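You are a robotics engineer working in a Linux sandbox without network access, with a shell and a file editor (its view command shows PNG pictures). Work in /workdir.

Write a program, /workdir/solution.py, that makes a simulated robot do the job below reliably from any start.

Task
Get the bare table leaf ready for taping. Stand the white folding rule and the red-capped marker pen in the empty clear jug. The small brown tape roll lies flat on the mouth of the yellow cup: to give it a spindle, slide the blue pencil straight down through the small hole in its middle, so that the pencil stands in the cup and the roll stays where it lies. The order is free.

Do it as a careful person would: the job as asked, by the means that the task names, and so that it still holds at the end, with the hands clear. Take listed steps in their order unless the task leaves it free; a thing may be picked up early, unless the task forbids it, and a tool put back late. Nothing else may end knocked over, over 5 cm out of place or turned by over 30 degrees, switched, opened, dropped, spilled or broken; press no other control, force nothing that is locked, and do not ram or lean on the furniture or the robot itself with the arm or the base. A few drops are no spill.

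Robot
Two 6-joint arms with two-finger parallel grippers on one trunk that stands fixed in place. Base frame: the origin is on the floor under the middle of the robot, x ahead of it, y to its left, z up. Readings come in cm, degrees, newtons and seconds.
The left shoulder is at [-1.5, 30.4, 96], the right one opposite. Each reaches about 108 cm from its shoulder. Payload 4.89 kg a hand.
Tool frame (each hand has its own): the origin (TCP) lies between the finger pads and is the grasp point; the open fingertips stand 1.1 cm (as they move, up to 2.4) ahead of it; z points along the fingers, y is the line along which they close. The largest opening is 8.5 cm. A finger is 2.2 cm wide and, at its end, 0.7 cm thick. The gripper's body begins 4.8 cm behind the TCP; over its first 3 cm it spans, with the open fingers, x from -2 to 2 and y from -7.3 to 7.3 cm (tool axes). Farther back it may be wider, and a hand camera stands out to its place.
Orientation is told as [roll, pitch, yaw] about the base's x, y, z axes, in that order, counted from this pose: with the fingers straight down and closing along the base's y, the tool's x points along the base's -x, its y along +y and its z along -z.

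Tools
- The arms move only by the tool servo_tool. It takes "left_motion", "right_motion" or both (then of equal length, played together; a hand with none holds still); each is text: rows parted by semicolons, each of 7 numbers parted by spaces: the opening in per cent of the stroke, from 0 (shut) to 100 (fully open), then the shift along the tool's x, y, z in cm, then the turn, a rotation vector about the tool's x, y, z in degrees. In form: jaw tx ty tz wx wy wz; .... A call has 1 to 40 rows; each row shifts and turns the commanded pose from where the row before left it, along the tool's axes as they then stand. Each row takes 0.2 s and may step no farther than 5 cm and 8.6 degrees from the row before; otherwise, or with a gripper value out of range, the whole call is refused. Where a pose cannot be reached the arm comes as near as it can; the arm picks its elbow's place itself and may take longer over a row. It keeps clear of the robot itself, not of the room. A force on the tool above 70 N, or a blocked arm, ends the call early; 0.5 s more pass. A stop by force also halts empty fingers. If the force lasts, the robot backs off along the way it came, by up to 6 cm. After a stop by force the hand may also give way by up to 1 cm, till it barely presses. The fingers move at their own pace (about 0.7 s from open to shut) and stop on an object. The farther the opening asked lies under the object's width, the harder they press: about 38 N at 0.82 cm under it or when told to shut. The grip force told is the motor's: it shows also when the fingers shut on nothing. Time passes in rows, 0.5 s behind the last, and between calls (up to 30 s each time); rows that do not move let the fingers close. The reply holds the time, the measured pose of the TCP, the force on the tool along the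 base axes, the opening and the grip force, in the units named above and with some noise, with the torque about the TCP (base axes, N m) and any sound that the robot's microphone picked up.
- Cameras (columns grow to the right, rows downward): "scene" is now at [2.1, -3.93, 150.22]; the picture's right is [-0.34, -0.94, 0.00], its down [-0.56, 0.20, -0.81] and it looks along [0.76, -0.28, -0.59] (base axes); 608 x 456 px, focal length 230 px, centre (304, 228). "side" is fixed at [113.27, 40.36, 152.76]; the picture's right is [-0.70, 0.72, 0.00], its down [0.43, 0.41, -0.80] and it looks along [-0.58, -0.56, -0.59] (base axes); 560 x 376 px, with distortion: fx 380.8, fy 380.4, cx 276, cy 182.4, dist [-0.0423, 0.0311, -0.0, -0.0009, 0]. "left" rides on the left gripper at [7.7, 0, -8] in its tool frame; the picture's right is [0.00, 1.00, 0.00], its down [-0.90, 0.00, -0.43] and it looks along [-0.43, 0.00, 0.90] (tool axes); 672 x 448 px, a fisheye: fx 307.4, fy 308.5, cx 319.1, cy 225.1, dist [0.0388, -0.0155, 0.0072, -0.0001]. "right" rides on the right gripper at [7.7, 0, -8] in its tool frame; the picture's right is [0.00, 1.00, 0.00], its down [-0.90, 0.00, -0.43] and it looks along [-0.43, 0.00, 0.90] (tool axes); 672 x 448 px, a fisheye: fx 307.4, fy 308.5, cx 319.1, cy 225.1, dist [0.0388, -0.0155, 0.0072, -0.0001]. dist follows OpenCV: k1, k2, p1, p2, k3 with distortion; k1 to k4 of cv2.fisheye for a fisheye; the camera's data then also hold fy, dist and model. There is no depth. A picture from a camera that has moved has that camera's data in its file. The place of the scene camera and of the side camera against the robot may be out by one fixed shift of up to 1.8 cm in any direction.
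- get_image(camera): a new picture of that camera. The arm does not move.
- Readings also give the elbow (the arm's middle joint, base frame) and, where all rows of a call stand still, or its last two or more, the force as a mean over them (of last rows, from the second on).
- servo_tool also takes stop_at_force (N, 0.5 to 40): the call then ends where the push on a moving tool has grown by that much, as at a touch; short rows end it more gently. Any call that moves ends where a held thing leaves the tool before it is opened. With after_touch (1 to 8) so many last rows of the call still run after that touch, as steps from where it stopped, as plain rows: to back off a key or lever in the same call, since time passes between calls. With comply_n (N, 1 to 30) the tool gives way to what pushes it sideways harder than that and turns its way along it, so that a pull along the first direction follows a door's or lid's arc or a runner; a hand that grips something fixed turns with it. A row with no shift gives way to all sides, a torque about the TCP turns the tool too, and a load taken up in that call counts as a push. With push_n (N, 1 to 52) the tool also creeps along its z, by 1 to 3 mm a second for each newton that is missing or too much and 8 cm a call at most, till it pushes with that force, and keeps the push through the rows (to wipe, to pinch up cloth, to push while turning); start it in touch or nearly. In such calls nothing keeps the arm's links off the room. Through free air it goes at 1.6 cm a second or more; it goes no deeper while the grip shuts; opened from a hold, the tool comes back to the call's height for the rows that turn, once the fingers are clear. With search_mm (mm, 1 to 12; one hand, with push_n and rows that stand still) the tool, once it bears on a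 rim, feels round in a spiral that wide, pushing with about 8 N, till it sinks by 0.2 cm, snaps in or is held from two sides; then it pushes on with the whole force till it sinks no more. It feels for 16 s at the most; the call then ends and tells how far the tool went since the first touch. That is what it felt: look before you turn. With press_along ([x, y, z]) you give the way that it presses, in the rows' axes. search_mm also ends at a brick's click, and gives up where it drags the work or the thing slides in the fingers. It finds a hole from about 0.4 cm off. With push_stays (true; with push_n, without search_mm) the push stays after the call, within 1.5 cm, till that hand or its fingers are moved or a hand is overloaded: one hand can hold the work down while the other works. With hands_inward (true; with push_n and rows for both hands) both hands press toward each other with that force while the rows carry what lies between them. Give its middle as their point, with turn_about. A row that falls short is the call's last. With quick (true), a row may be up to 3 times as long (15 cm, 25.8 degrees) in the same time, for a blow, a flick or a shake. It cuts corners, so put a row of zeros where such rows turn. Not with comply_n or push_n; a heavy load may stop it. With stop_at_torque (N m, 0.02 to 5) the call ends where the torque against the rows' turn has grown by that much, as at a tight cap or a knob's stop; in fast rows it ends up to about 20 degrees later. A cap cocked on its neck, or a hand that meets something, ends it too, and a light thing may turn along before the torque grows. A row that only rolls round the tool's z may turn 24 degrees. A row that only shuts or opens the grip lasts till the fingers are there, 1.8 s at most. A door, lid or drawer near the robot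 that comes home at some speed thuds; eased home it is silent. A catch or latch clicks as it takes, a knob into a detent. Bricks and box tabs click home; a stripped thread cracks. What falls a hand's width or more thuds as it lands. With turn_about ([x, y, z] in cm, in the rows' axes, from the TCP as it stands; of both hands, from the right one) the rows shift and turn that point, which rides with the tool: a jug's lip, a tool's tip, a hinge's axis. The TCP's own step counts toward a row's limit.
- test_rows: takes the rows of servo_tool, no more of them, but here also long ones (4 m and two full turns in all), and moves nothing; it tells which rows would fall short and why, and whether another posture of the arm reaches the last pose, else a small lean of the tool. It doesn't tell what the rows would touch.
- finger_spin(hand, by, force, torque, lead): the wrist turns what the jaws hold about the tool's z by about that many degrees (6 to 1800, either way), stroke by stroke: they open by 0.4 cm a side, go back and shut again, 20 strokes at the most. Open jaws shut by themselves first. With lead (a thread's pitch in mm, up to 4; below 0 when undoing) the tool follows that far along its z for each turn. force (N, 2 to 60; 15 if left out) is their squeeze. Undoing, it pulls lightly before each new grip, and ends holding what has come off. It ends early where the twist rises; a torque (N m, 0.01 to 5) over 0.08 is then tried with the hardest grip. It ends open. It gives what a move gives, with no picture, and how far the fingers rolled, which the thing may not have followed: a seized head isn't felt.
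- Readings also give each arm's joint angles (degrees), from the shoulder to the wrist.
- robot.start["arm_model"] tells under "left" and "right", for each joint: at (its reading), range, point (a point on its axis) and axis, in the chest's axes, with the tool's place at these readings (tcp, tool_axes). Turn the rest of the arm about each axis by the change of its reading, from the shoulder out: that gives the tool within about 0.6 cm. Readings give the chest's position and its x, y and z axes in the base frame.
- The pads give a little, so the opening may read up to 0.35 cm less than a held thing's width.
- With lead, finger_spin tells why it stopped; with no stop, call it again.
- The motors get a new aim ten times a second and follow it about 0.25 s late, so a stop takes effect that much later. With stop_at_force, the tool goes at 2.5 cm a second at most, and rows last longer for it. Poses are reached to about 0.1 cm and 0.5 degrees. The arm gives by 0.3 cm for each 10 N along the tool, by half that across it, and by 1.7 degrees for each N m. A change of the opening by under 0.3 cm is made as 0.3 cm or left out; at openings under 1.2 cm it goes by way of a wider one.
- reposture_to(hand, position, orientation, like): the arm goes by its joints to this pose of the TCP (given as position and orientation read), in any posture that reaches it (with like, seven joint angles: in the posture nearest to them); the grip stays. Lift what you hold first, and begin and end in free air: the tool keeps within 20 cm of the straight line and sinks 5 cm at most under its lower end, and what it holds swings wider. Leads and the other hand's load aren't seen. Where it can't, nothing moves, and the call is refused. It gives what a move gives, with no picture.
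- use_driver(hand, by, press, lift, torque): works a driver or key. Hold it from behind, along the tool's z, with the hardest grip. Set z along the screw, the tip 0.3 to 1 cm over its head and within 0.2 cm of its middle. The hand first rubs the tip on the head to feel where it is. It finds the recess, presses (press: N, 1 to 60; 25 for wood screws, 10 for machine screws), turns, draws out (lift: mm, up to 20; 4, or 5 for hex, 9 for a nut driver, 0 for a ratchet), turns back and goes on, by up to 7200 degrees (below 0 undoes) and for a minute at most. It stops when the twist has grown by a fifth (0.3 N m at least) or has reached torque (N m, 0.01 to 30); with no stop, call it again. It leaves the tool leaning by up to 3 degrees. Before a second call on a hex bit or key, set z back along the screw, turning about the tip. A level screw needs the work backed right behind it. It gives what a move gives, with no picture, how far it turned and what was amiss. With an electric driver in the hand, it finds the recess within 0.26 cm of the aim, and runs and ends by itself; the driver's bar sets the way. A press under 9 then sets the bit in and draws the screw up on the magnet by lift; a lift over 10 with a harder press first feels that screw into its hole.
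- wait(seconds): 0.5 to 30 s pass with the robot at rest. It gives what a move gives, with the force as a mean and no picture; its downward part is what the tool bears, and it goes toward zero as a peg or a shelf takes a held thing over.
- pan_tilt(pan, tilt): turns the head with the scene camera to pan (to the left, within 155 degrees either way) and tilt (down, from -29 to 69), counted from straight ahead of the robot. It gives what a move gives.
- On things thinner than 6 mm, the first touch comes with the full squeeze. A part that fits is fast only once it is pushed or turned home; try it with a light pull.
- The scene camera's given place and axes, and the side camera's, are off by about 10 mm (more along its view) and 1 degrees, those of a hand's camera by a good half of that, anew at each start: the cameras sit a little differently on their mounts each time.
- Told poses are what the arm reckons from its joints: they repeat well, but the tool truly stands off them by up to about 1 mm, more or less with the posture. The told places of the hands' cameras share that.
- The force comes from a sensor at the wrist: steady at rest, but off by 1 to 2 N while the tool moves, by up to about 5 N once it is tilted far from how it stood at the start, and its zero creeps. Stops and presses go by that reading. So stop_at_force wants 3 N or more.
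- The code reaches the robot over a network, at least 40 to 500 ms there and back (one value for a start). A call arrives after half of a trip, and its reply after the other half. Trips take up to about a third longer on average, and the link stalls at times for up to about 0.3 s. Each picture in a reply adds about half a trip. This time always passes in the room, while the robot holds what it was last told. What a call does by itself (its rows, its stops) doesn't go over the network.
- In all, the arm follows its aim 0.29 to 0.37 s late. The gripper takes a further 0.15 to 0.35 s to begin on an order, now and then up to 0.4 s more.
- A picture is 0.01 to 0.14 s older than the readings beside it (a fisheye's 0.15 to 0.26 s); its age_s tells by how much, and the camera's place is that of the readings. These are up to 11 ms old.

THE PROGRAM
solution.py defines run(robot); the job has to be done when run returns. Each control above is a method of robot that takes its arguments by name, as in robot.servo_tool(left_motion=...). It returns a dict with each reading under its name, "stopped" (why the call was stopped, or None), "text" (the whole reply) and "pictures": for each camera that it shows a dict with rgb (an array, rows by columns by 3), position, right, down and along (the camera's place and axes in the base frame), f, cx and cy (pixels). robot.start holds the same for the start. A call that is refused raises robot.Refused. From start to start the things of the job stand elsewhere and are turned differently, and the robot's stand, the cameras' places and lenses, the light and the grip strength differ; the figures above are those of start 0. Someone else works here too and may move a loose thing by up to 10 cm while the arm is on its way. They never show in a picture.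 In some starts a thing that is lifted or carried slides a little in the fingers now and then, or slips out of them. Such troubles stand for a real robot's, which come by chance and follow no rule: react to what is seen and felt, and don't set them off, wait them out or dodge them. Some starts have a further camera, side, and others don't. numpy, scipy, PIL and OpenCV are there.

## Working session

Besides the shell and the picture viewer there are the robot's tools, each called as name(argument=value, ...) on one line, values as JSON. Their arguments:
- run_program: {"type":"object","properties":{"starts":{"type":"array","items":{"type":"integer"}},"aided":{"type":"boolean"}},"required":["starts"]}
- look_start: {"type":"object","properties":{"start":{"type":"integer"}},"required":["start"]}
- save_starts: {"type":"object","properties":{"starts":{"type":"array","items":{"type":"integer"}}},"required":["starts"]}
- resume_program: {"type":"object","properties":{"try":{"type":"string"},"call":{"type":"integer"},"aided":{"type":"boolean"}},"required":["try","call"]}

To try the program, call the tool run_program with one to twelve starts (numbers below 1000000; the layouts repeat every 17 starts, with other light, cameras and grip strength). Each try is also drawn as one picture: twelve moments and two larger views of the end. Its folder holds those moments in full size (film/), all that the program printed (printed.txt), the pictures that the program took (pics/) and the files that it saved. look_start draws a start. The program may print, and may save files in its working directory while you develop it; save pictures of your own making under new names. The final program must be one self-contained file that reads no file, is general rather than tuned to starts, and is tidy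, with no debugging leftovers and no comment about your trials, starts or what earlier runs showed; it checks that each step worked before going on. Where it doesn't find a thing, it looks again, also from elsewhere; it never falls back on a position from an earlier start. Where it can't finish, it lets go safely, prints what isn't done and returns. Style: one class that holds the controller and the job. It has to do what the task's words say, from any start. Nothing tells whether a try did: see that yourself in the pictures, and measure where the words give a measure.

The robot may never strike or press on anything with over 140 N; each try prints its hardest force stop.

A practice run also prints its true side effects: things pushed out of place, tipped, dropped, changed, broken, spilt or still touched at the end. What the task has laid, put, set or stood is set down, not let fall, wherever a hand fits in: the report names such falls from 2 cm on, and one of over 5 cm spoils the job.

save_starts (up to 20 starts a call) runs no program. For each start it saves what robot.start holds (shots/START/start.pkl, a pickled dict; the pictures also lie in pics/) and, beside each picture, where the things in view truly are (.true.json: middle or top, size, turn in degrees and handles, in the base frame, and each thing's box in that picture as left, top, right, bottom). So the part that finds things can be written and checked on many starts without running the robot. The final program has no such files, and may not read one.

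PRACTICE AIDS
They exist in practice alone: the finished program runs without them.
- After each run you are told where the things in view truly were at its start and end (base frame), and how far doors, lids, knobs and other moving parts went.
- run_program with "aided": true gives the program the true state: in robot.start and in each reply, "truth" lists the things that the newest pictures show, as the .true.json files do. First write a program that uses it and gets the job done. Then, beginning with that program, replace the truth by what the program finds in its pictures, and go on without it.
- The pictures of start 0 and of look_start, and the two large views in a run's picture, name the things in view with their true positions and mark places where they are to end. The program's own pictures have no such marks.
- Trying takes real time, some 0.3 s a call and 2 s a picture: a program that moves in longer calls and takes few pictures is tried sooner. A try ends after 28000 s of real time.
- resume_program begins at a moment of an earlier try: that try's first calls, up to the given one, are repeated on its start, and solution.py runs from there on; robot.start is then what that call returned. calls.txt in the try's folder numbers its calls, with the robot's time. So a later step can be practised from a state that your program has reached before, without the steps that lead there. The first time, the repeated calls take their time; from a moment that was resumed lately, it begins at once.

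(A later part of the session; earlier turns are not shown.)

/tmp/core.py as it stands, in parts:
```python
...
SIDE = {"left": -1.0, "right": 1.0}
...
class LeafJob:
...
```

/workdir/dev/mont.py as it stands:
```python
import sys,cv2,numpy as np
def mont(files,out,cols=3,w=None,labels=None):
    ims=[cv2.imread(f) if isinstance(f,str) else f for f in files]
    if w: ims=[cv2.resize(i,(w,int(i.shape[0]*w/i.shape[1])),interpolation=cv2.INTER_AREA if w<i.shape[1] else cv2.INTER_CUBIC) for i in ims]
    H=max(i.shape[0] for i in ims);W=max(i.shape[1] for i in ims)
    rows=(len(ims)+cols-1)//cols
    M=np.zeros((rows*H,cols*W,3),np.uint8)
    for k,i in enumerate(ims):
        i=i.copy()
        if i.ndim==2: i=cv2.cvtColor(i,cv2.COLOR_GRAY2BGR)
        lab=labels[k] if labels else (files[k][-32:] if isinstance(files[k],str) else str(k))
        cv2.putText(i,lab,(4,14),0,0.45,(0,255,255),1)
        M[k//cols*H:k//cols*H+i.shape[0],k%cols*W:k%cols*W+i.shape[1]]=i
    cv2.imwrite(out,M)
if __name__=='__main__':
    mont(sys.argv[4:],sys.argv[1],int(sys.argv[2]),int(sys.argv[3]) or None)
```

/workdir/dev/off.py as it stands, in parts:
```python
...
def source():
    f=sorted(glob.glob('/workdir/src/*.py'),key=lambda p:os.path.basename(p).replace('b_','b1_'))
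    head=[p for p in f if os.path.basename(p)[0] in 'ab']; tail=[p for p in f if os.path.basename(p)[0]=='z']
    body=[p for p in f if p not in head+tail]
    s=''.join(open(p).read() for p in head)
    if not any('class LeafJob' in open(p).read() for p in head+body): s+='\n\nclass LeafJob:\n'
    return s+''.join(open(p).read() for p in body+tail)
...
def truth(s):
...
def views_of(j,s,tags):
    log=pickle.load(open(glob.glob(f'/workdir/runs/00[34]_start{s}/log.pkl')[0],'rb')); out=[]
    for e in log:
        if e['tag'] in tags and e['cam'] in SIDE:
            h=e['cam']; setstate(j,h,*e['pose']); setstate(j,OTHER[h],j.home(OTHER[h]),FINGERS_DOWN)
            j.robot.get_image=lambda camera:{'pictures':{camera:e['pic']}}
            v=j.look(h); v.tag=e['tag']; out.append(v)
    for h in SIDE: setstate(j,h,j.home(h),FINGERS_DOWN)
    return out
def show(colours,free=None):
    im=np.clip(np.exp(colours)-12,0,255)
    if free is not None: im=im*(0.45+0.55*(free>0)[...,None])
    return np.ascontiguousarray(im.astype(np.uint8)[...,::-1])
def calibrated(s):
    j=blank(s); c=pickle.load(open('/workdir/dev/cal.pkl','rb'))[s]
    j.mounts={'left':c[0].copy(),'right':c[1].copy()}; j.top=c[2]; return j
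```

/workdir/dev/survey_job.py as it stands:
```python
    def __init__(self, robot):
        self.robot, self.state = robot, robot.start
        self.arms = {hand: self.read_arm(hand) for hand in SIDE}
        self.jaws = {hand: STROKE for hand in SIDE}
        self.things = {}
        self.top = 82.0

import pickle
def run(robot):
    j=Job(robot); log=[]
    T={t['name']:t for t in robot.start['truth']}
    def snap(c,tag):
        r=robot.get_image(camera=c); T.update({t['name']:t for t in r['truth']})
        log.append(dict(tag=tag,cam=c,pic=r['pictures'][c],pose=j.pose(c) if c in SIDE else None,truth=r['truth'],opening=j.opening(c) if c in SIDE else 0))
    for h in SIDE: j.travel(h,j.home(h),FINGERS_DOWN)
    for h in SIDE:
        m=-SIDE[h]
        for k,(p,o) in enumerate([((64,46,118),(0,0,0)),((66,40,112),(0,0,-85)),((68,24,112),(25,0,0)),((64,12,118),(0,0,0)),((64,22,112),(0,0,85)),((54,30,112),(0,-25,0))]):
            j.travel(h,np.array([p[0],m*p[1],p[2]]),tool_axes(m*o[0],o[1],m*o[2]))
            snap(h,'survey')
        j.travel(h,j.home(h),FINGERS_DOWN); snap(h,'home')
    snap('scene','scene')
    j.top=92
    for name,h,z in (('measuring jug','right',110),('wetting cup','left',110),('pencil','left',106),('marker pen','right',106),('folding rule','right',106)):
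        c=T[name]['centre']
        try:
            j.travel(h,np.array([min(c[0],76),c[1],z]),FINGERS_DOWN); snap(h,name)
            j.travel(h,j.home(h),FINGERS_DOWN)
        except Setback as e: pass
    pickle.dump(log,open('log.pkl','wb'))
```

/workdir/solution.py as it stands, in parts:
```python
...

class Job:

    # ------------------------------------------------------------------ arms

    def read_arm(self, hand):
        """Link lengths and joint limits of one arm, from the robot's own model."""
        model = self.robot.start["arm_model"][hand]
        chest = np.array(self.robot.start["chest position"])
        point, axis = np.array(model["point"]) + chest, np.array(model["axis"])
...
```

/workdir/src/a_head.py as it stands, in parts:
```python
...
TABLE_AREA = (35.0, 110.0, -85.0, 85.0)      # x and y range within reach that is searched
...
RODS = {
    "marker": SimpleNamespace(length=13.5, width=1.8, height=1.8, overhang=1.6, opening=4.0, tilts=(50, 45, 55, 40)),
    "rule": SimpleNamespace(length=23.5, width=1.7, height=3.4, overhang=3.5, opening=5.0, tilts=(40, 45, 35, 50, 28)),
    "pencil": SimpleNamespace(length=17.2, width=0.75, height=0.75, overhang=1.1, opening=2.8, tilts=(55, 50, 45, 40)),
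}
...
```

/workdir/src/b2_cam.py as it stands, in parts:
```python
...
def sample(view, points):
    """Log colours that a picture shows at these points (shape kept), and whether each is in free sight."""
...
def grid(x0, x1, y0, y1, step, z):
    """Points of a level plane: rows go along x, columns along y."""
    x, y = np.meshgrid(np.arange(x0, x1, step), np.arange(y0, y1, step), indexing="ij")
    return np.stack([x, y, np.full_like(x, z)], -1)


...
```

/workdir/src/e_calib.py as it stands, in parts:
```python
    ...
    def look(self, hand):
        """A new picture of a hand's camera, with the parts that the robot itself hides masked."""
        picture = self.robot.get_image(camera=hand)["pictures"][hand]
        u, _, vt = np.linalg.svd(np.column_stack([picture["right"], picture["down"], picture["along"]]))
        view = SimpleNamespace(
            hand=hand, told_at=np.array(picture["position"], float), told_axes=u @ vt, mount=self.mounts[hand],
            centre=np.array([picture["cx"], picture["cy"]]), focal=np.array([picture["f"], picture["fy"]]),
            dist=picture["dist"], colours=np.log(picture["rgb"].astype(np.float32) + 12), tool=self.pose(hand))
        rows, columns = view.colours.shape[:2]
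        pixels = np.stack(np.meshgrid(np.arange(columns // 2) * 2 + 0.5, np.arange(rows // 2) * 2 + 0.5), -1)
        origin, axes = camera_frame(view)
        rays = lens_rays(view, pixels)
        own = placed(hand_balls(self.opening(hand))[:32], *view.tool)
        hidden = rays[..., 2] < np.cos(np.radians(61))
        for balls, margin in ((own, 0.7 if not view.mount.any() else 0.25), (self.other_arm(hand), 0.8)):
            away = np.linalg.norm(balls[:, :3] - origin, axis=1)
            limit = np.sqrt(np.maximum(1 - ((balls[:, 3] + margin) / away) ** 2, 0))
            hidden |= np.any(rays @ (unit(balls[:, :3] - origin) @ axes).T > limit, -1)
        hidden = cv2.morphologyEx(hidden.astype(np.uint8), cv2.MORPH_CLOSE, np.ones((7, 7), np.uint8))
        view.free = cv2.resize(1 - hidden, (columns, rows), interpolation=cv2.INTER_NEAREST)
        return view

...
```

View /tmp/a.png

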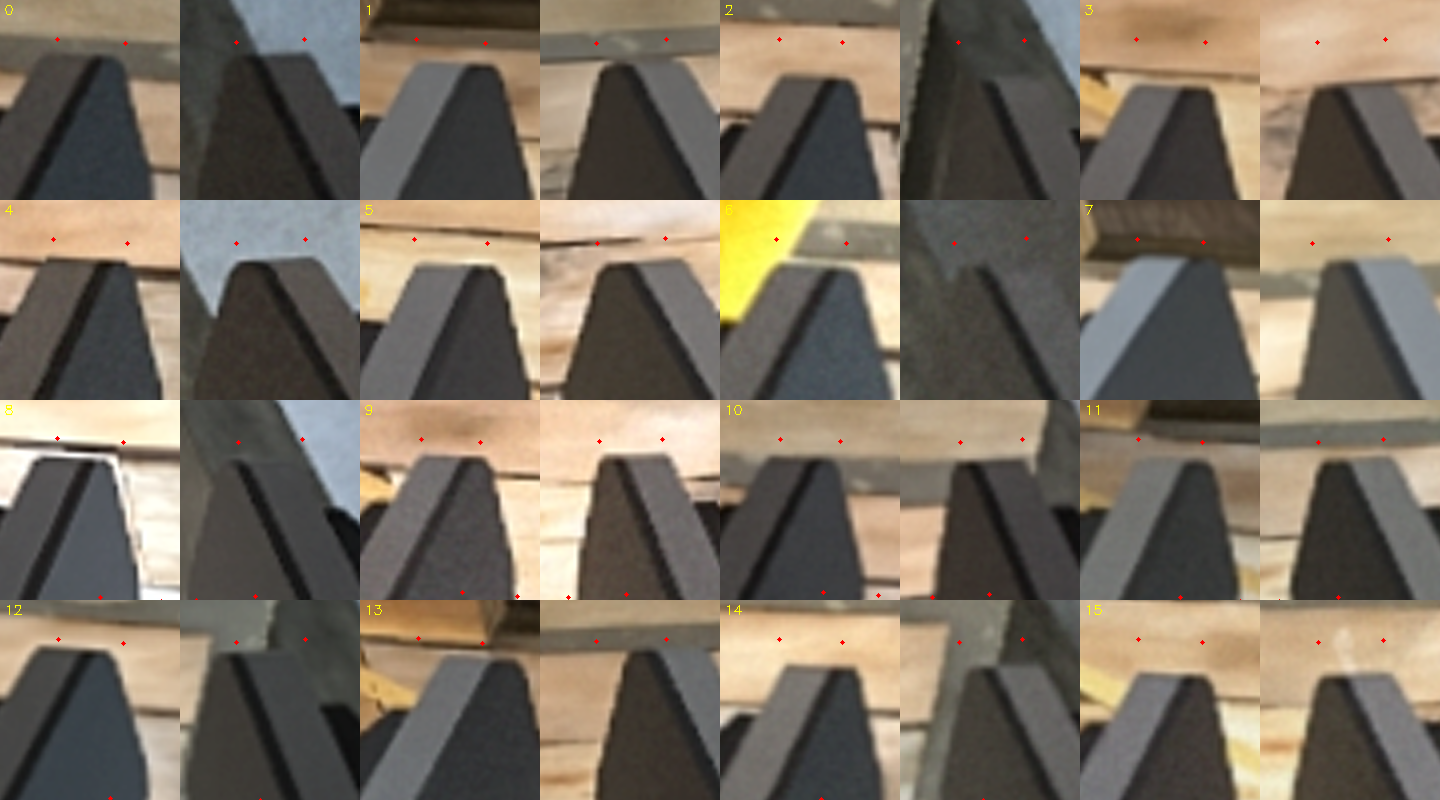

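```bash
cd /workdir/dev; cat > t6.py <<'E'
from off import *
import warnings; warnings.simplefilter('ignore')
ims=[];strips=[]
for s in range(17):
    j=calibrated(s); V=views_of(j,s,['survey']); T=truth(s)
    if s in (2,4,6,9,10,13):
        G=grid(*TABLE_AREA,0.25,j.top+0.6)
        S=[sample(v,G) for v in V]
        A=np.array([np.where(f[...,None],c,np.nan) for c,f in S])
        ims.append(show(np.nan_to_num(np.nanmedian(A,0))))
    row=[]
    for n,tag in (('pencil','pencil'),('marker','marker pen'),('rule','folding rule')):
        W=views_of(j,s,[tag])
        t=T[n]; a=np.arange(-13,13,0.04); b=np.arange(-1.6,1.6,0.04)
        P=t.at+a[None,:,None]*t.along+b[:,None,None]*np.cross(Z,t.along)+(1.7*Z if n=='rule' else 0)
        im=show(*sample(W[0],P)) if W else np.zeros((80,650,3),np.uint8)
        for k in (-1,0,1): cv2.line(im,(int((13+k*RODS[n].length/2)/0.04),0),(int((13+k*RODS[n].length/2)/0.04),25),(0,255,0),1)
        cv2.line(im,(0,40),(20,40),(0,255,0),1)
        row.append(im[:,80:-80] if n!='rule' else im)
    strips.append(np.hstack(row))
mont(ims,'/tmp/a.png',2); mont(strips,'/tmp/b.png',1)
E
python3 t6.py
```

```text
(no output)
```

View /tmp/a.png

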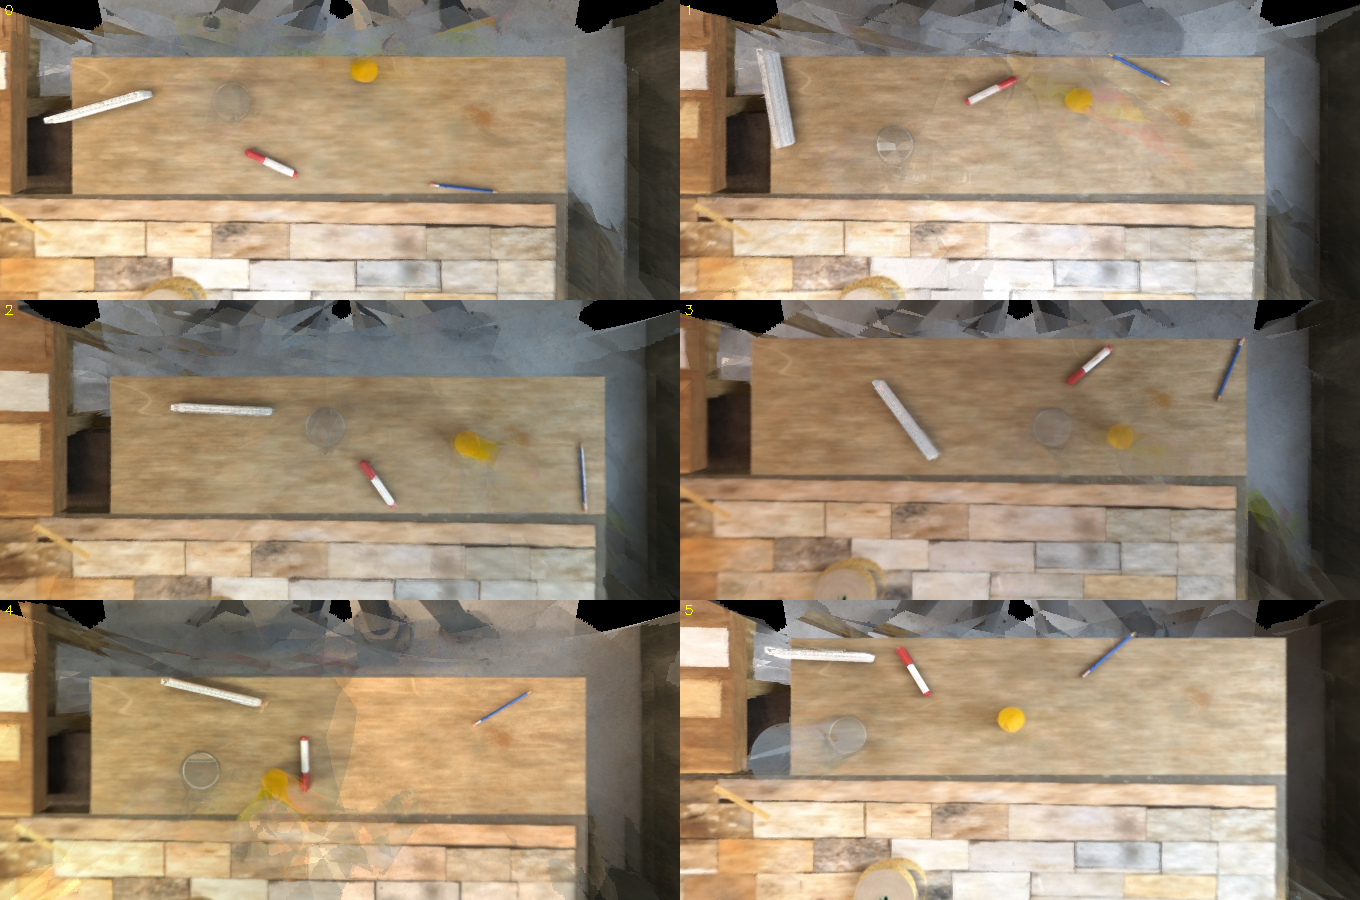

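View /tmp/b.png

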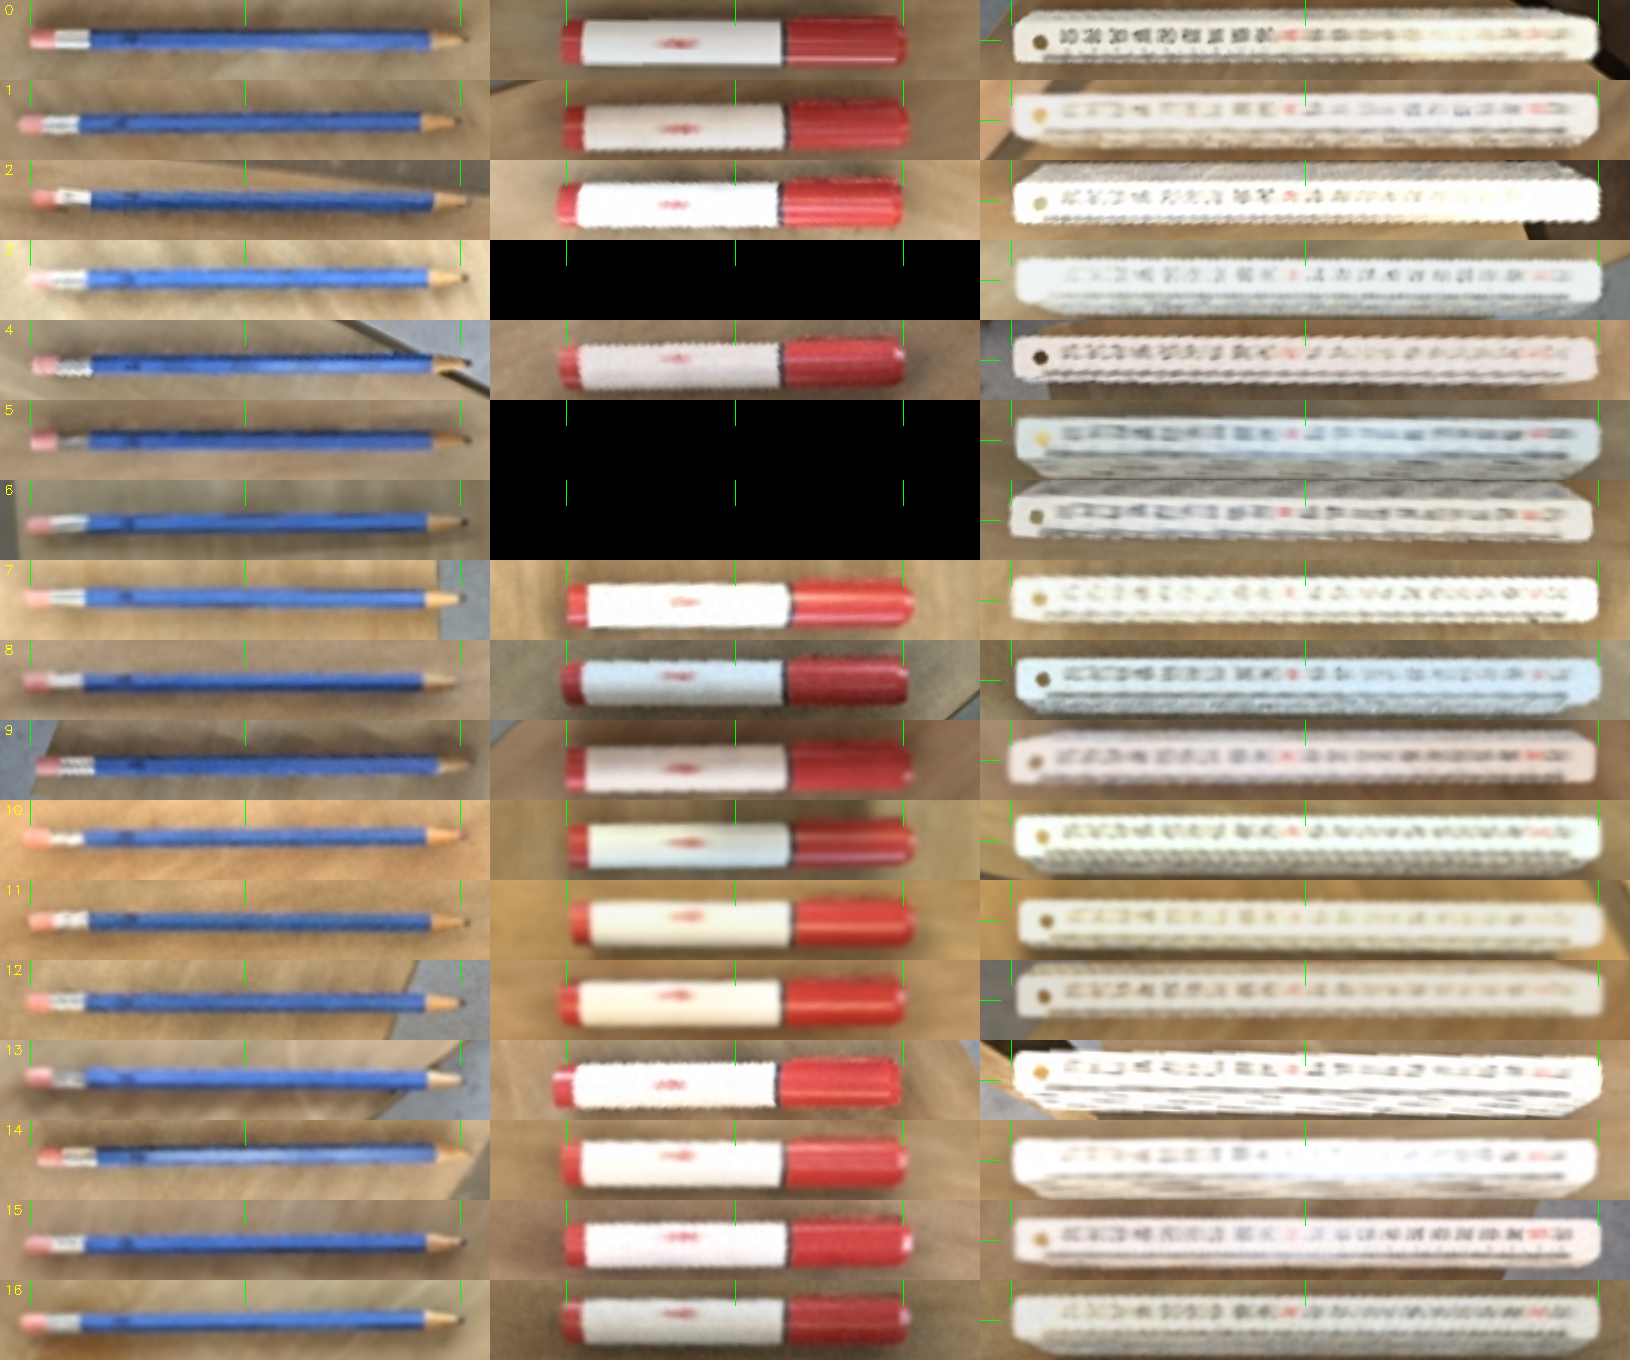

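```bash
cd /workdir; python3 - <<'E'
s=open('dev/survey_job.py').read()
s=s.replace("        r=robot.get_image(camera=c); T.update","        j.state=robot.wait(seconds=0.5)\n        r=robot.get_image(camera=c); T.update")
s=s.replace("class Job","class LeafJob").replace("j=Job(robot)","j=LeafJob(robot)")
s=s.replace("        self.top = 82.0\n","        self.top = 82.0\n        self.mounts={h:np.zeros(6) for h in SIDE}\n")
open('dev/survey_job.py','w').write(s)
s=open('src/e_calib.py').read()
s=s.replace('''        picture = self.robot.get_image''','''        self.state = self.robot.wait(seconds=0.5)
        picture = self.robot.get_image''')
open('src/e_calib.py','w').write(s)
s=open('dev/off.py').read()
s=s.replace("            v=j.look(h)","            j.robot.wait=lambda seconds:j.state\n            v=j.look(h)").replace("runs/00[34]_start{s}/","runs/00[56]_start{s+17}/")
open('dev/off.py','w').write(s)
E
cd dev; python3 -c "import off"; cd ..; cat /tmp/core.py dev/survey_job.py > solution.py; python3 -c "import solution"
```

```text
(no output)
```

run_program(starts=[17,18,19,20,21,22,23,24,25,26,27,28], aided=true)

```text
start 17: the program ran to its end; ended at 108 s after 62 calls; force stops 0; side effects: none; picture: runs/005_start17/film.png
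truly, at the start (base frame, cm): marker pen middle [65.1, -20.1, 82.9], turned -91.0 degrees; measuring jug middle [78.6, -34.6, 89.2], turned -83.0 degrees; folding rule middle [64.3, -55.7, 83.7], turned -39.0 degrees; pencil middle [74.6, 16.3, 82.4], turned -44.0 degrees; wetting cup middle [80.6, -4.0, 90.3], turned 52.0 degrees
truly, at the end (base frame, cm): marker pen middle [65.1, -20.1, 82.9], turned -91.0 degrees; measuring jug middle [78.6, -34.6, 89.2], turned -83.0 degrees; folding rule middle [64.3, -55.7, 83.7], turned -39.0 degrees; pencil middle [74.6, 16.3, 82.4], turned -44.0 degrees; wetting cup middle [80.6, -4.0, 90.3], turned 52.0 degrees

start 18: the program ran to its end; ended at 119 s after 66 calls; force stops 0; side effects: none; picture: runs/005_start18/film.png
truly, at the start (base frame, cm): marker pen middle [52.9, 3.0, 82.9], turned -73.0 degrees; measuring jug middle [71.6, -14.6, 89.2], turned 145.0 degrees; folding rule middle [74.7, -47.3, 83.7], turned 138.0 degrees; pencil middle [74.0, 37.9, 82.4], turned -144.0 degrees; wetting cup middle [56.6, 15.8, 90.3], turned -44.0 degrees; small tape roll middle [56.6, 15.8, 99.3], turned -44.0 degrees
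truly, at the end (base frame, cm): marker pen middle [52.9, 3.0, 82.9], turned -73.0 degrees; measuring jug middle [71.6, -14.6, 89.2], turned 145.0 degrees; folding rule middle [74.7, -47.3, 83.7], turned 138.0 degrees; pencil middle [74.0, 37.9, 82.4], turned -144.0 degrees; wetting cup middle [56.6, 15.8, 90.3], turned -44.0 degrees; small tape roll middle [56.6, 15.8, 99.3], turned -44.0 degrees

start 19: the program ran to its end; ended at 120 s after 66 calls; force stops 0; side effects: none; picture: runs/005_start19/film.png
truly, at the start (base frame, cm): marker pen middle [75.5, -17.4, 82.9], turned -115.0 degrees; measuring jug middle [59.2, -26.3, 89.2], turned 141.0 degrees; folding rule middle [61.4, -58.9, 83.7], turned -74.0 degrees; pencil middle [82.2, 30.9, 82.4], turned 83.0 degrees; wetting cup middle [52.4, 6.1, 90.3], turned -151.0 degrees; small tape roll middle [52.4, 6.1, 99.3], turned -151.0 degrees
truly, at the end (base frame, cm): marker pen middle [75.5, -17.4, 82.9], turned -115.0 degrees; measuring jug middle [59.2, -26.3, 89.2], turned 141.0 degrees; folding rule middle [61.4, -58.9, 83.7], turned -74.0 degrees; pencil middle [82.2, 30.9, 82.4], turned 83.0 degrees; wetting cup middle [52.4, 6.1, 90.3], turned -151.0 degrees

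start 20: the program ran to its end; ended at 99 s after 62 calls; force stops 0; side effects: none; picture: runs/005_start20/film.png
truly, at the start (base frame, cm): marker pen middle [63.2, 24.2, 82.9], turned -95.0 degrees; measuring jug middle [75.8, -0.7, 89.2], turned 71.0 degrees; folding rule middle [57.9, -19.1, 83.7], turned 114.0 degrees; pencil middle [73.2, 50.3, 82.4], turned -148.0 degrees; wetting cup middle [82.8, 21.8, 90.3], turned 76.0 degrees; small tape roll middle [82.8, 21.8, 99.3], turned 76.0 degrees
truly, at the end (base frame, cm): marker pen middle [63.2, 24.2, 82.9], turned -95.0 degrees; measuring jug middle [75.8, -0.7, 89.2], turned 71.0 degrees; folding rule middle [57.9, -19.1, 83.7], turned 114.0 degrees; pencil middle [73.2, 50.3, 82.4], turned -148.0 degrees; wetting cup middle [82.8, 21.8, 90.3], turned 76.0 degrees

start 21: the program ran to its end; ended at 116 s after 66 calls; force stops 0; side effects: none; picture: runs/005_start21/film.png
truly, at the start (base frame, cm): marker pen middle [57.7, -7.3, 82.9], turned 117.0 degrees; measuring jug middle [71.4, -30.0, 89.2], turned 80.0 degrees; folding rule middle [59.5, -59.5, 83.7], turned 10.0 degrees; pencil middle [52.0, 29.8, 82.4], turned -117.0 degrees; wetting cup middle [59.9, 15.0, 90.3], turned -176.0 degrees; small tape roll middle [59.9, 15.0, 99.3], turned -176.0 degrees
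truly, at the end (base frame, cm): marker pen middle [57.7, -7.3, 82.9], turned 117.0 degrees; measuring jug middle [71.4, -30.0, 89.2], turned 80.0 degrees; folding rule middle [59.5, -59.5, 83.7], turned 10.0 degrees; pencil middle [52.0, 29.8, 82.4], turned -117.0 degrees; wetting cup middle [59.9, 15.0, 90.3], turned -176.0 degrees; small tape roll middle [59.9, 15.0, 99.3], turned -176.0 degrees

start 22: the program ran to its end; ended at 95 s after 62 calls; force stops 0; side effects: none; picture: runs/005_start22/film.png
truly, at the start (base frame, cm): marker pen middle [77.7, 15.6, 82.9], turned 147.0 degrees; measuring jug middle [76.8, -2.5, 89.2], turned 87.0 degrees; folding rule middle [68.2, -24.7, 83.7], turned 88.0 degrees; pencil middle [78.2, 46.2, 82.4], turned -83.0 degrees; wetting cup middle [58.1, 24.9, 90.3], turned 38.0 degrees; small tape roll middle [58.1, 24.9, 99.3], turned 38.0 degrees
truly, at the end (base frame, cm): marker pen middle [77.7, 15.6, 82.9], turned 147.0 degrees; measuring jug middle [76.8, -2.5, 89.2], turned 87.0 degrees; folding rule middle [68.2, -24.7, 83.7], turned 88.0 degrees; pencil middle [78.2, 46.2, 82.4], turned -83.0 degrees; wetting cup middle [58.1, 24.9, 90.3], turned 38.0 degrees; small tape roll middle [58.1, 24.9, 99.3], turned 38.0 degrees

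start 23: the program ran to its end; ended at 103 s after 62 calls; force stops 0; side effects: none; picture: runs/005_start23/film.png
truly, at the start (base frame, cm): marker pen middle [80.6, 9.4, 82.9], turned -145.0 degrees; measuring jug middle [65.3, -3.9, 89.2], turned -172.0 degrees; folding rule middle [62.2, -29.1, 83.7], turned -93.0 degrees; pencil middle [79.3, 60.9, 82.4], turned -176.0 degrees; wetting cup middle [70.7, 31.9, 90.3], turned -175.0 degrees; small tape roll middle [70.7, 31.9, 99.3], turned -175.0 degrees
truly, at the end (base frame, cm): marker pen middle [80.6, 9.4, 82.9], turned -145.0 degrees; measuring jug middle [65.3, -3.9, 89.2], turned -172.0 degrees; folding rule middle [62.2, -29.1, 83.7], turned -93.0 degrees; pencil middle [79.3, 60.9, 82.4], turned -176.0 degrees; wetting cup middle [70.7, 31.9, 90.3], turned -175.0 degrees; small tape roll middle [70.7, 31.9, 99.3], turned -175.0 degrees

start 24: the program ran to its end; ended at 119 s after 66 calls; force stops 0; side effects: none; picture: runs/005_start24/film.png
truly, at the start (base frame, cm): marker pen middle [60.6, -11.9, 82.9], turned 5.0 degrees; measuring jug middle [72.0, -34.8, 89.2], turned -154.0 degrees; folding rule middle [64.2, -48.6, 83.7], turned 170.0 degrees; pencil middle [56.8, 6.7, 82.4], turned -179.0 degrees; wetting cup middle [78.2, 11.8, 90.3], turned -111.0 degrees
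truly, at the end (base frame, cm): marker pen middle [60.6, -11.9, 82.9], turned 5.0 degrees; measuring jug middle [72.0, -34.8, 89.2], turned -154.0 degrees; folding rule middle [64.2, -48.6, 83.7], turned 170.0 degrees; pencil middle [56.8, 6.7, 82.4], turned -179.0 degrees; wetting cup middle [78.2, 11.8, 90.3], turned -111.0 degrees

start 25: the program ran to its end; ended at 113 s after 66 calls; force stops 0; side effects: none; picture: runs/005_start25/film.png
truly, at the start (base frame, cm): marker pen middle [55.6, 0.7, 82.9], turned 131.0 degrees; measuring jug middle [68.8, -21.5, 89.2], turned -42.0 degrees; folding rule middle [70.5, -49.0, 83.7], turned 50.0 degrees; pencil middle [79.5, 32.1, 82.4], turned 94.0 degrees; wetting cup middle [63.1, 14.5, 90.3], turned -136.0 degrees; small tape roll middle [63.1, 14.5, 99.3], turned -137.0 degrees
truly, at the end (base frame, cm): marker pen middle [55.6, 0.7, 82.9], turned 131.0 degrees; measuring jug middle [68.8, -21.5, 89.2], turned -42.0 degrees; folding rule middle [70.5, -49.0, 83.7], turned 50.0 degrees; pencil middle [79.5, 32.1, 82.4], turned 94.0 degrees; wetting cup middle [63.1, 14.5, 90.3], turned -136.0 degrees; small tape roll middle [63.1, 14.5, 99.3], turned -137.0 degrees

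start 26: the program ran to its end; ended at 111 s after 66 calls; force stops 0; side effects: none; picture: runs/005_start26/film.png
truly, at the start (base frame, cm): marker pen middle [51.0, 17.1, 82.9], turned -49.0 degrees; measuring jug middle [68.0, 8.5, 89.2], turned 18.0 degrees; folding rule middle [64.6, -28.3, 83.7], turned -143.0 degrees; pencil middle [51.8, 52.5, 82.4], turned -22.0 degrees; wetting cup middle [68.7, 25.0, 90.3], turned -148.0 degrees; small tape roll middle [68.7, 25.0, 99.3], turned -148.0 degrees
truly, at the end (base frame, cm): marker pen middle [51.0, 17.1, 82.9], turned -49.0 degrees; measuring jug middle [68.0, 8.5, 89.2], turned 18.0 degrees; folding rule middle [64.6, -28.3, 83.7], turned -143.0 degrees; pencil middle [51.8, 52.5, 82.4], turned -22.0 degrees; wetting cup middle [68.7, 25.0, 90.3], turned -148.0 degrees; small tape roll middle [68.7, 25.0, 99.3], turned -148.0 degrees

start 27: the program ran to its end; ended at 98 s after 62 calls; force stops 0; side effects: none; picture: runs/005_start27/film.png
truly, at the start (base frame, cm): marker pen middle [75.7, -9.1, 82.9], turned 2.0 degrees; measuring jug middle [77.4, -33.5, 89.2], turned 96.0 degrees; folding rule middle [57.9, -31.6, 83.7], turned 77.0 degrees; pencil middle [61.8, 40.5, 82.4], turned 121.0 degrees; wetting cup middle [80.0, -16.4, 90.3], turned -79.0 degrees; small tape roll middle [80.0, -16.4, 99.3], turned -79.0 degrees
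truly, at the end (base frame, cm): marker pen middle [75.7, -9.1, 82.9], turned 2.0 degrees; measuring jug middle [77.4, -33.5, 89.2], turned 96.0 degrees; folding rule middle [57.9, -31.6, 83.7], turned 77.0 degrees; pencil middle [61.8, 40.5, 82.4], turned 121.0 degrees; wetting cup middle [80.0, -16.4, 90.3], turned -79.0 degrees

start 28: the program ran to its end; ended at 121 s after 66 calls; force stops 0; side effects: none; picture: runs/005_start28/film.png
truly, at the start (base frame, cm): marker pen middle [58.4, -36.1, 82.9], turned 88.0 degrees; measuring jug middle [80.0, -38.9, 89.2], turned -7.0 degrees; folding rule middle [76.2, -58.8, 83.7], turned 30.0 degrees; pencil middle [80.0, 17.5, 82.4], turned 103.0 degrees; wetting cup middle [64.4, 0.0, 90.3], turned 93.0 degrees; small tape roll middle [64.4, 0.0, 99.3], turned 93.0 degrees
truly, at the end (base frame, cm): marker pen middle [58.4, -36.1, 82.9], turned 88.0 degrees; measuring jug middle [80.0, -38.9, 89.2], turned -7.0 degrees; folding rule middle [76.2, -58.8, 83.7], turned 30.0 degrees; pencil middle [80.0, 17.5, 82.4], turned 103.0 degrees; wetting cup middle [64.4, 0.0, 90.3], turned 93.0 degrees
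```

run_program(starts=[29,30,31,32,33], aided=true)

```text
start 29: the program ran to its end; ended at 126 s after 66 calls; force stops 0; side effects: none; picture: runs/006_start29/film.png
truly, at the start (base frame, cm): marker pen middle [65.5, 6.8, 82.9], turned 96.0 degrees; measuring jug middle [77.8, -16.2, 89.2], turned 28.0 degrees; folding rule middle [61.8, -38.0, 83.7], turned -38.0 degrees; pencil middle [59.8, 48.5, 82.4], turned 159.0 degrees; wetting cup middle [64.1, 34.2, 90.3], turned -90.0 degrees; small tape roll middle [64.1, 34.2, 99.3], turned -90.0 degrees
truly, at the end (base frame, cm): marker pen middle [65.5, 6.8, 82.9], turned 96.0 degrees; measuring jug middle [77.8, -16.2, 89.2], turned 28.0 degrees; folding rule middle [61.8, -38.0, 83.7], turned -38.0 degrees; pencil middle [59.8, 48.5, 82.4], turned 159.0 degrees; wetting cup middle [64.1, 34.2, 90.3], turned -90.0 degrees; small tape roll middle [64.1, 34.2, 99.3], turned -90.0 degrees

start 30: the program ran to its end; ended at 128 s after 66 calls; force stops 0; side effects: none; picture: runs/006_start30/film.png
truly, at the start (base frame, cm): marker pen middle [52.7, -26.5, 82.9], turned -148.0 degrees; measuring jug middle [68.9, -44.7, 89.2], turned -79.0 degrees; folding rule middle [48.8, -48.7, 83.7], turned 88.0 degrees; pencil middle [48.3, 22.0, 82.4], turned 130.0 degrees; wetting cup middle [64.6, -2.4, 90.3], turned 165.0 degrees; small tape roll middle [64.6, -2.4, 99.3], turned 165.0 degrees
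truly, at the end (base frame, cm): marker pen middle [52.7, -26.5, 82.9], turned -148.0 degrees; measuring jug middle [68.9, -44.7, 89.2], turned -79.0 degrees; folding rule middle [48.8, -48.7, 83.7], turned 88.0 degrees; pencil middle [48.3, 22.0, 82.4], turned 130.0 degrees; wetting cup middle [64.6, -2.4, 90.3], turned 165.0 degrees

start 31: the program ran to its end; ended at 121 s after 66 calls; force stops 0; side effects: none; picture: runs/006_start31/film.png
truly, at the start (base frame, cm): marker pen middle [57.0, -31.3, 82.9], turned 83.0 degrees; measuring jug middle [79.1, -14.7, 89.2], turned 90.0 degrees; folding rule middle [70.6, -30.5, 83.7], turned 92.0 degrees; pencil middle [81.0, 25.9, 82.4], turned -35.0 degrees; wetting cup middle [59.9, 8.2, 90.3], turned -169.0 degrees; small tape roll middle [59.9, 8.2, 99.3], turned -169.0 degrees
truly, at the end (base frame, cm): marker pen middle [57.0, -31.3, 82.9], turned 83.0 degrees; measuring jug middle [79.1, -14.7, 89.2], turned 90.0 degrees; folding rule middle [70.6, -30.5, 83.7], turned 92.0 degrees; pencil middle [81.0, 25.9, 82.4], turned -35.0 degrees; wetting cup middle [59.9, 8.2, 90.3], turned -169.0 degrees

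start 32: the program ran to its end; ended at 120 s after 66 calls; force stops 0; side effects: none; picture: runs/006_start32/film.png
truly, at the start (base frame, cm): marker pen middle [57.1, 8.2, 82.9], turned 73.0 degrees; measuring jug middle [73.5, -13.4, 89.2], turned -162.0 degrees; folding rule middle [56.8, -30.5, 83.7], turned 154.0 degrees; pencil middle [72.7, 21.6, 82.4], turned 158.0 degrees; wetting cup middle [75.4, 7.6, 90.3], turned 82.0 degrees; small tape roll middle [75.4, 7.6, 99.3], turned 82.0 degrees
truly, at the end (base frame, cm): marker pen middle [57.1, 8.2, 82.9], turned 73.0 degrees; measuring jug middle [73.5, -13.4, 89.2], turned -162.0 degrees; folding rule middle [56.8, -30.5, 83.7], turned 154.0 degrees; pencil middle [72.7, 21.6, 82.4], turned 158.0 degrees; wetting cup middle [75.4, 7.6, 90.3], turned 82.0 degrees

start 33: the program ran to its end; ended at 104 s after 62 calls; force stops 0; side effects: none; picture: runs/006_start33/film.png
truly, at the start (base frame, cm): marker pen middle [63.8, 4.4, 82.9], turned 86.0 degrees; measuring jug middle [77.9, 6.0, 89.2], turned 127.0 degrees; folding rule middle [60.9, -31.2, 83.7], turned 106.0 degrees; pencil middle [66.1, 46.2, 82.4], turned 136.0 degrees; wetting cup middle [83.7, 46.5, 90.3], turned 151.0 degrees
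truly, at the end (base frame, cm): marker pen middle [63.8, 4.4, 82.9], turned 86.0 degrees; measuring jug middle [77.9, 6.0, 89.2], turned 127.0 degrees; folding rule middle [60.9, -31.2, 83.7], turned 106.0 degrees; pencil middle [66.1, 46.2, 82.4], turned 136.0 degrees; wetting cup middle [83.7, 46.5, 90.3], turned 151.0 degrees; small tape roll middle [83.7, 46.5, 99.3], turned 151.0 degrees
```

```bash
cd /workdir; ls; ls src dev runs; wc -l src/*; cat dev/off.py
```

```text
dev
pics
runs
shots
solution.py
src
start0
dev:
cal.pkl
cal1.npy
mont.py
off.py
summ.py
survey_job.py
t1.py
t2.py
t3.py
t4.py
t5.py
t6.py
v0.py

runs:
002_start1
003_start0
003_start1
003_start10
003_start11
003_start2
003_start3
003_start4
003_start5
003_start6
003_start7
003_start8
003_start9
004_start12
004_start13
004_start14
004_start15
004_start16
005_start17
005_start18
005_start19
005_start20
005_start21
005_start22
005_start23
005_start24
005_start25
005_start26
005_start27
005_start28
006_start29
006_start30
006_start31
006_start32
006_start33

src:
a_head.py
b2_cam.py
b_geom.py
c_motion.py
d_route.py
e_calib.py
   28 src/a_head.py
   63 src/b2_cam.py
   69 src/b_geom.py
   74 src/c_motion.py
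  139 src/d_route.py
   85 src/e_calib.py
  458 total
import glob,pickle,sys,time,json,os
import numpy as np
sys.path.insert(0,'/workdir/dev')
from mont import mont
def source():
    f=sorted(glob.glob('/workdir/src/*.py'),key=lambda p:os.path.basename(p).replace('b_','b1_'))
    head=[p for p in f if os.path.basename(p)[0] in 'ab']; tail=[p for p in f if os.path.basename(p)[0]=='z']
    body=[p for p in f if p not in head+tail]
    s=''.join(open(p).read() for p in head)
    if not any('class LeafJob' in open(p).read() for p in head+body): s+='\n\nclass LeafJob:\n'
    return s+''.join(open(p).read() for p in body+tail)
open('/tmp/core.py','w').write(source()); sys.path.insert(0,'/tmp')
from core import *
np.set_printoptions(precision=2,suppress=True,linewidth=200)
NAMES={'marker':'marker pen','rule':'folding rule','pencil':'pencil','jug':'measuring jug','cup':'wetting cup'}
def setstate(j,h,p,R,opening=8.53):
    j.state=dict(j.state)
    j.state[h+'_position']=p; j.state[h+'_orientation']=Rotation.from_matrix(R@FINGERS_DOWN).as_euler('xyz',degrees=True)
    j.state[h+'_joint angles']=np.insert(j.inverse(h,p,R),2,0); j.state[h+'_gripper_width']=opening
def blank(s):
    j=LeafJob.__new__(LeafJob); st=pickle.load(open(f'/workdir/shots/{s%17}/start.pkl','rb'))
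    j.robot=SimpleNamespace(start=st); j.state=st; j.arms={h:j.read_arm(h) for h in SIDE}
    j.jaws={h:STROKE for h in SIDE}; j.things={}; j.top=82.0; j.mounts={h:np.zeros(6) for h in SIDE}
    for h in SIDE: setstate(j,h,j.home(h),FINGERS_DOWN)
    return j
def truth(s):
    T={}
    for f in glob.glob(f'/workdir/shots/{s%17}/pics/*.true.json'):
        for t in json.load(open(f))['things']: T[t['name']]=t
    out={}
    for k,n in NAMES.items():
        t=T[n]; at=np.array(t['centre'],float); d=heading(np.float64(t['yaw']))
        if k=='jug': out[k]=SimpleNamespace(at=np.append((at-2.0*d)[:2],82),handle=t['yaw'])
        elif k=='cup': out[k]=SimpleNamespace(at=np.append(at[:2],82))
        else: out[k]=SimpleNamespace(at=at,along=d)
    return out
def views_of(j,s,tags):
    log=pickle.load(open(glob.glob(f'/workdir/runs/00[56]_start{s+17}/log.pkl')[0],'rb')); out=[]
    for e in log:
        if e['tag'] in tags and e['cam'] in SIDE:
            h=e['cam']; setstate(j,h,*e['pose']); setstate(j,OTHER[h],j.home(OTHER[h]),FINGERS_DOWN)
            j.robot.get_image=lambda camera:{'pictures':{camera:e['pic']}}
            j.robot.wait=lambda seconds:j.state
            v=j.look(h); v.tag=e['tag']; out.append(v)
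    for h in SIDE: setstate(j,h,j.home(h),FINGERS_DOWN)
    return out
def show(colours,free=None):
    im=np.clip(np.exp(colours)-12,0,255)
    if free is not None: im=im*(0.45+0.55*(free>0)[...,None])
    return np.ascontiguousarray(im.astype(np.uint8)[...,::-1])
def calibrated(s):
    j=blank(s); c=pickle.load(open('/workdir/dev/cal.pkl','rb'))[s]
    j.mounts={'left':c[0].copy(),'right':c[1].copy()}; j.top=c[2]; return j
```

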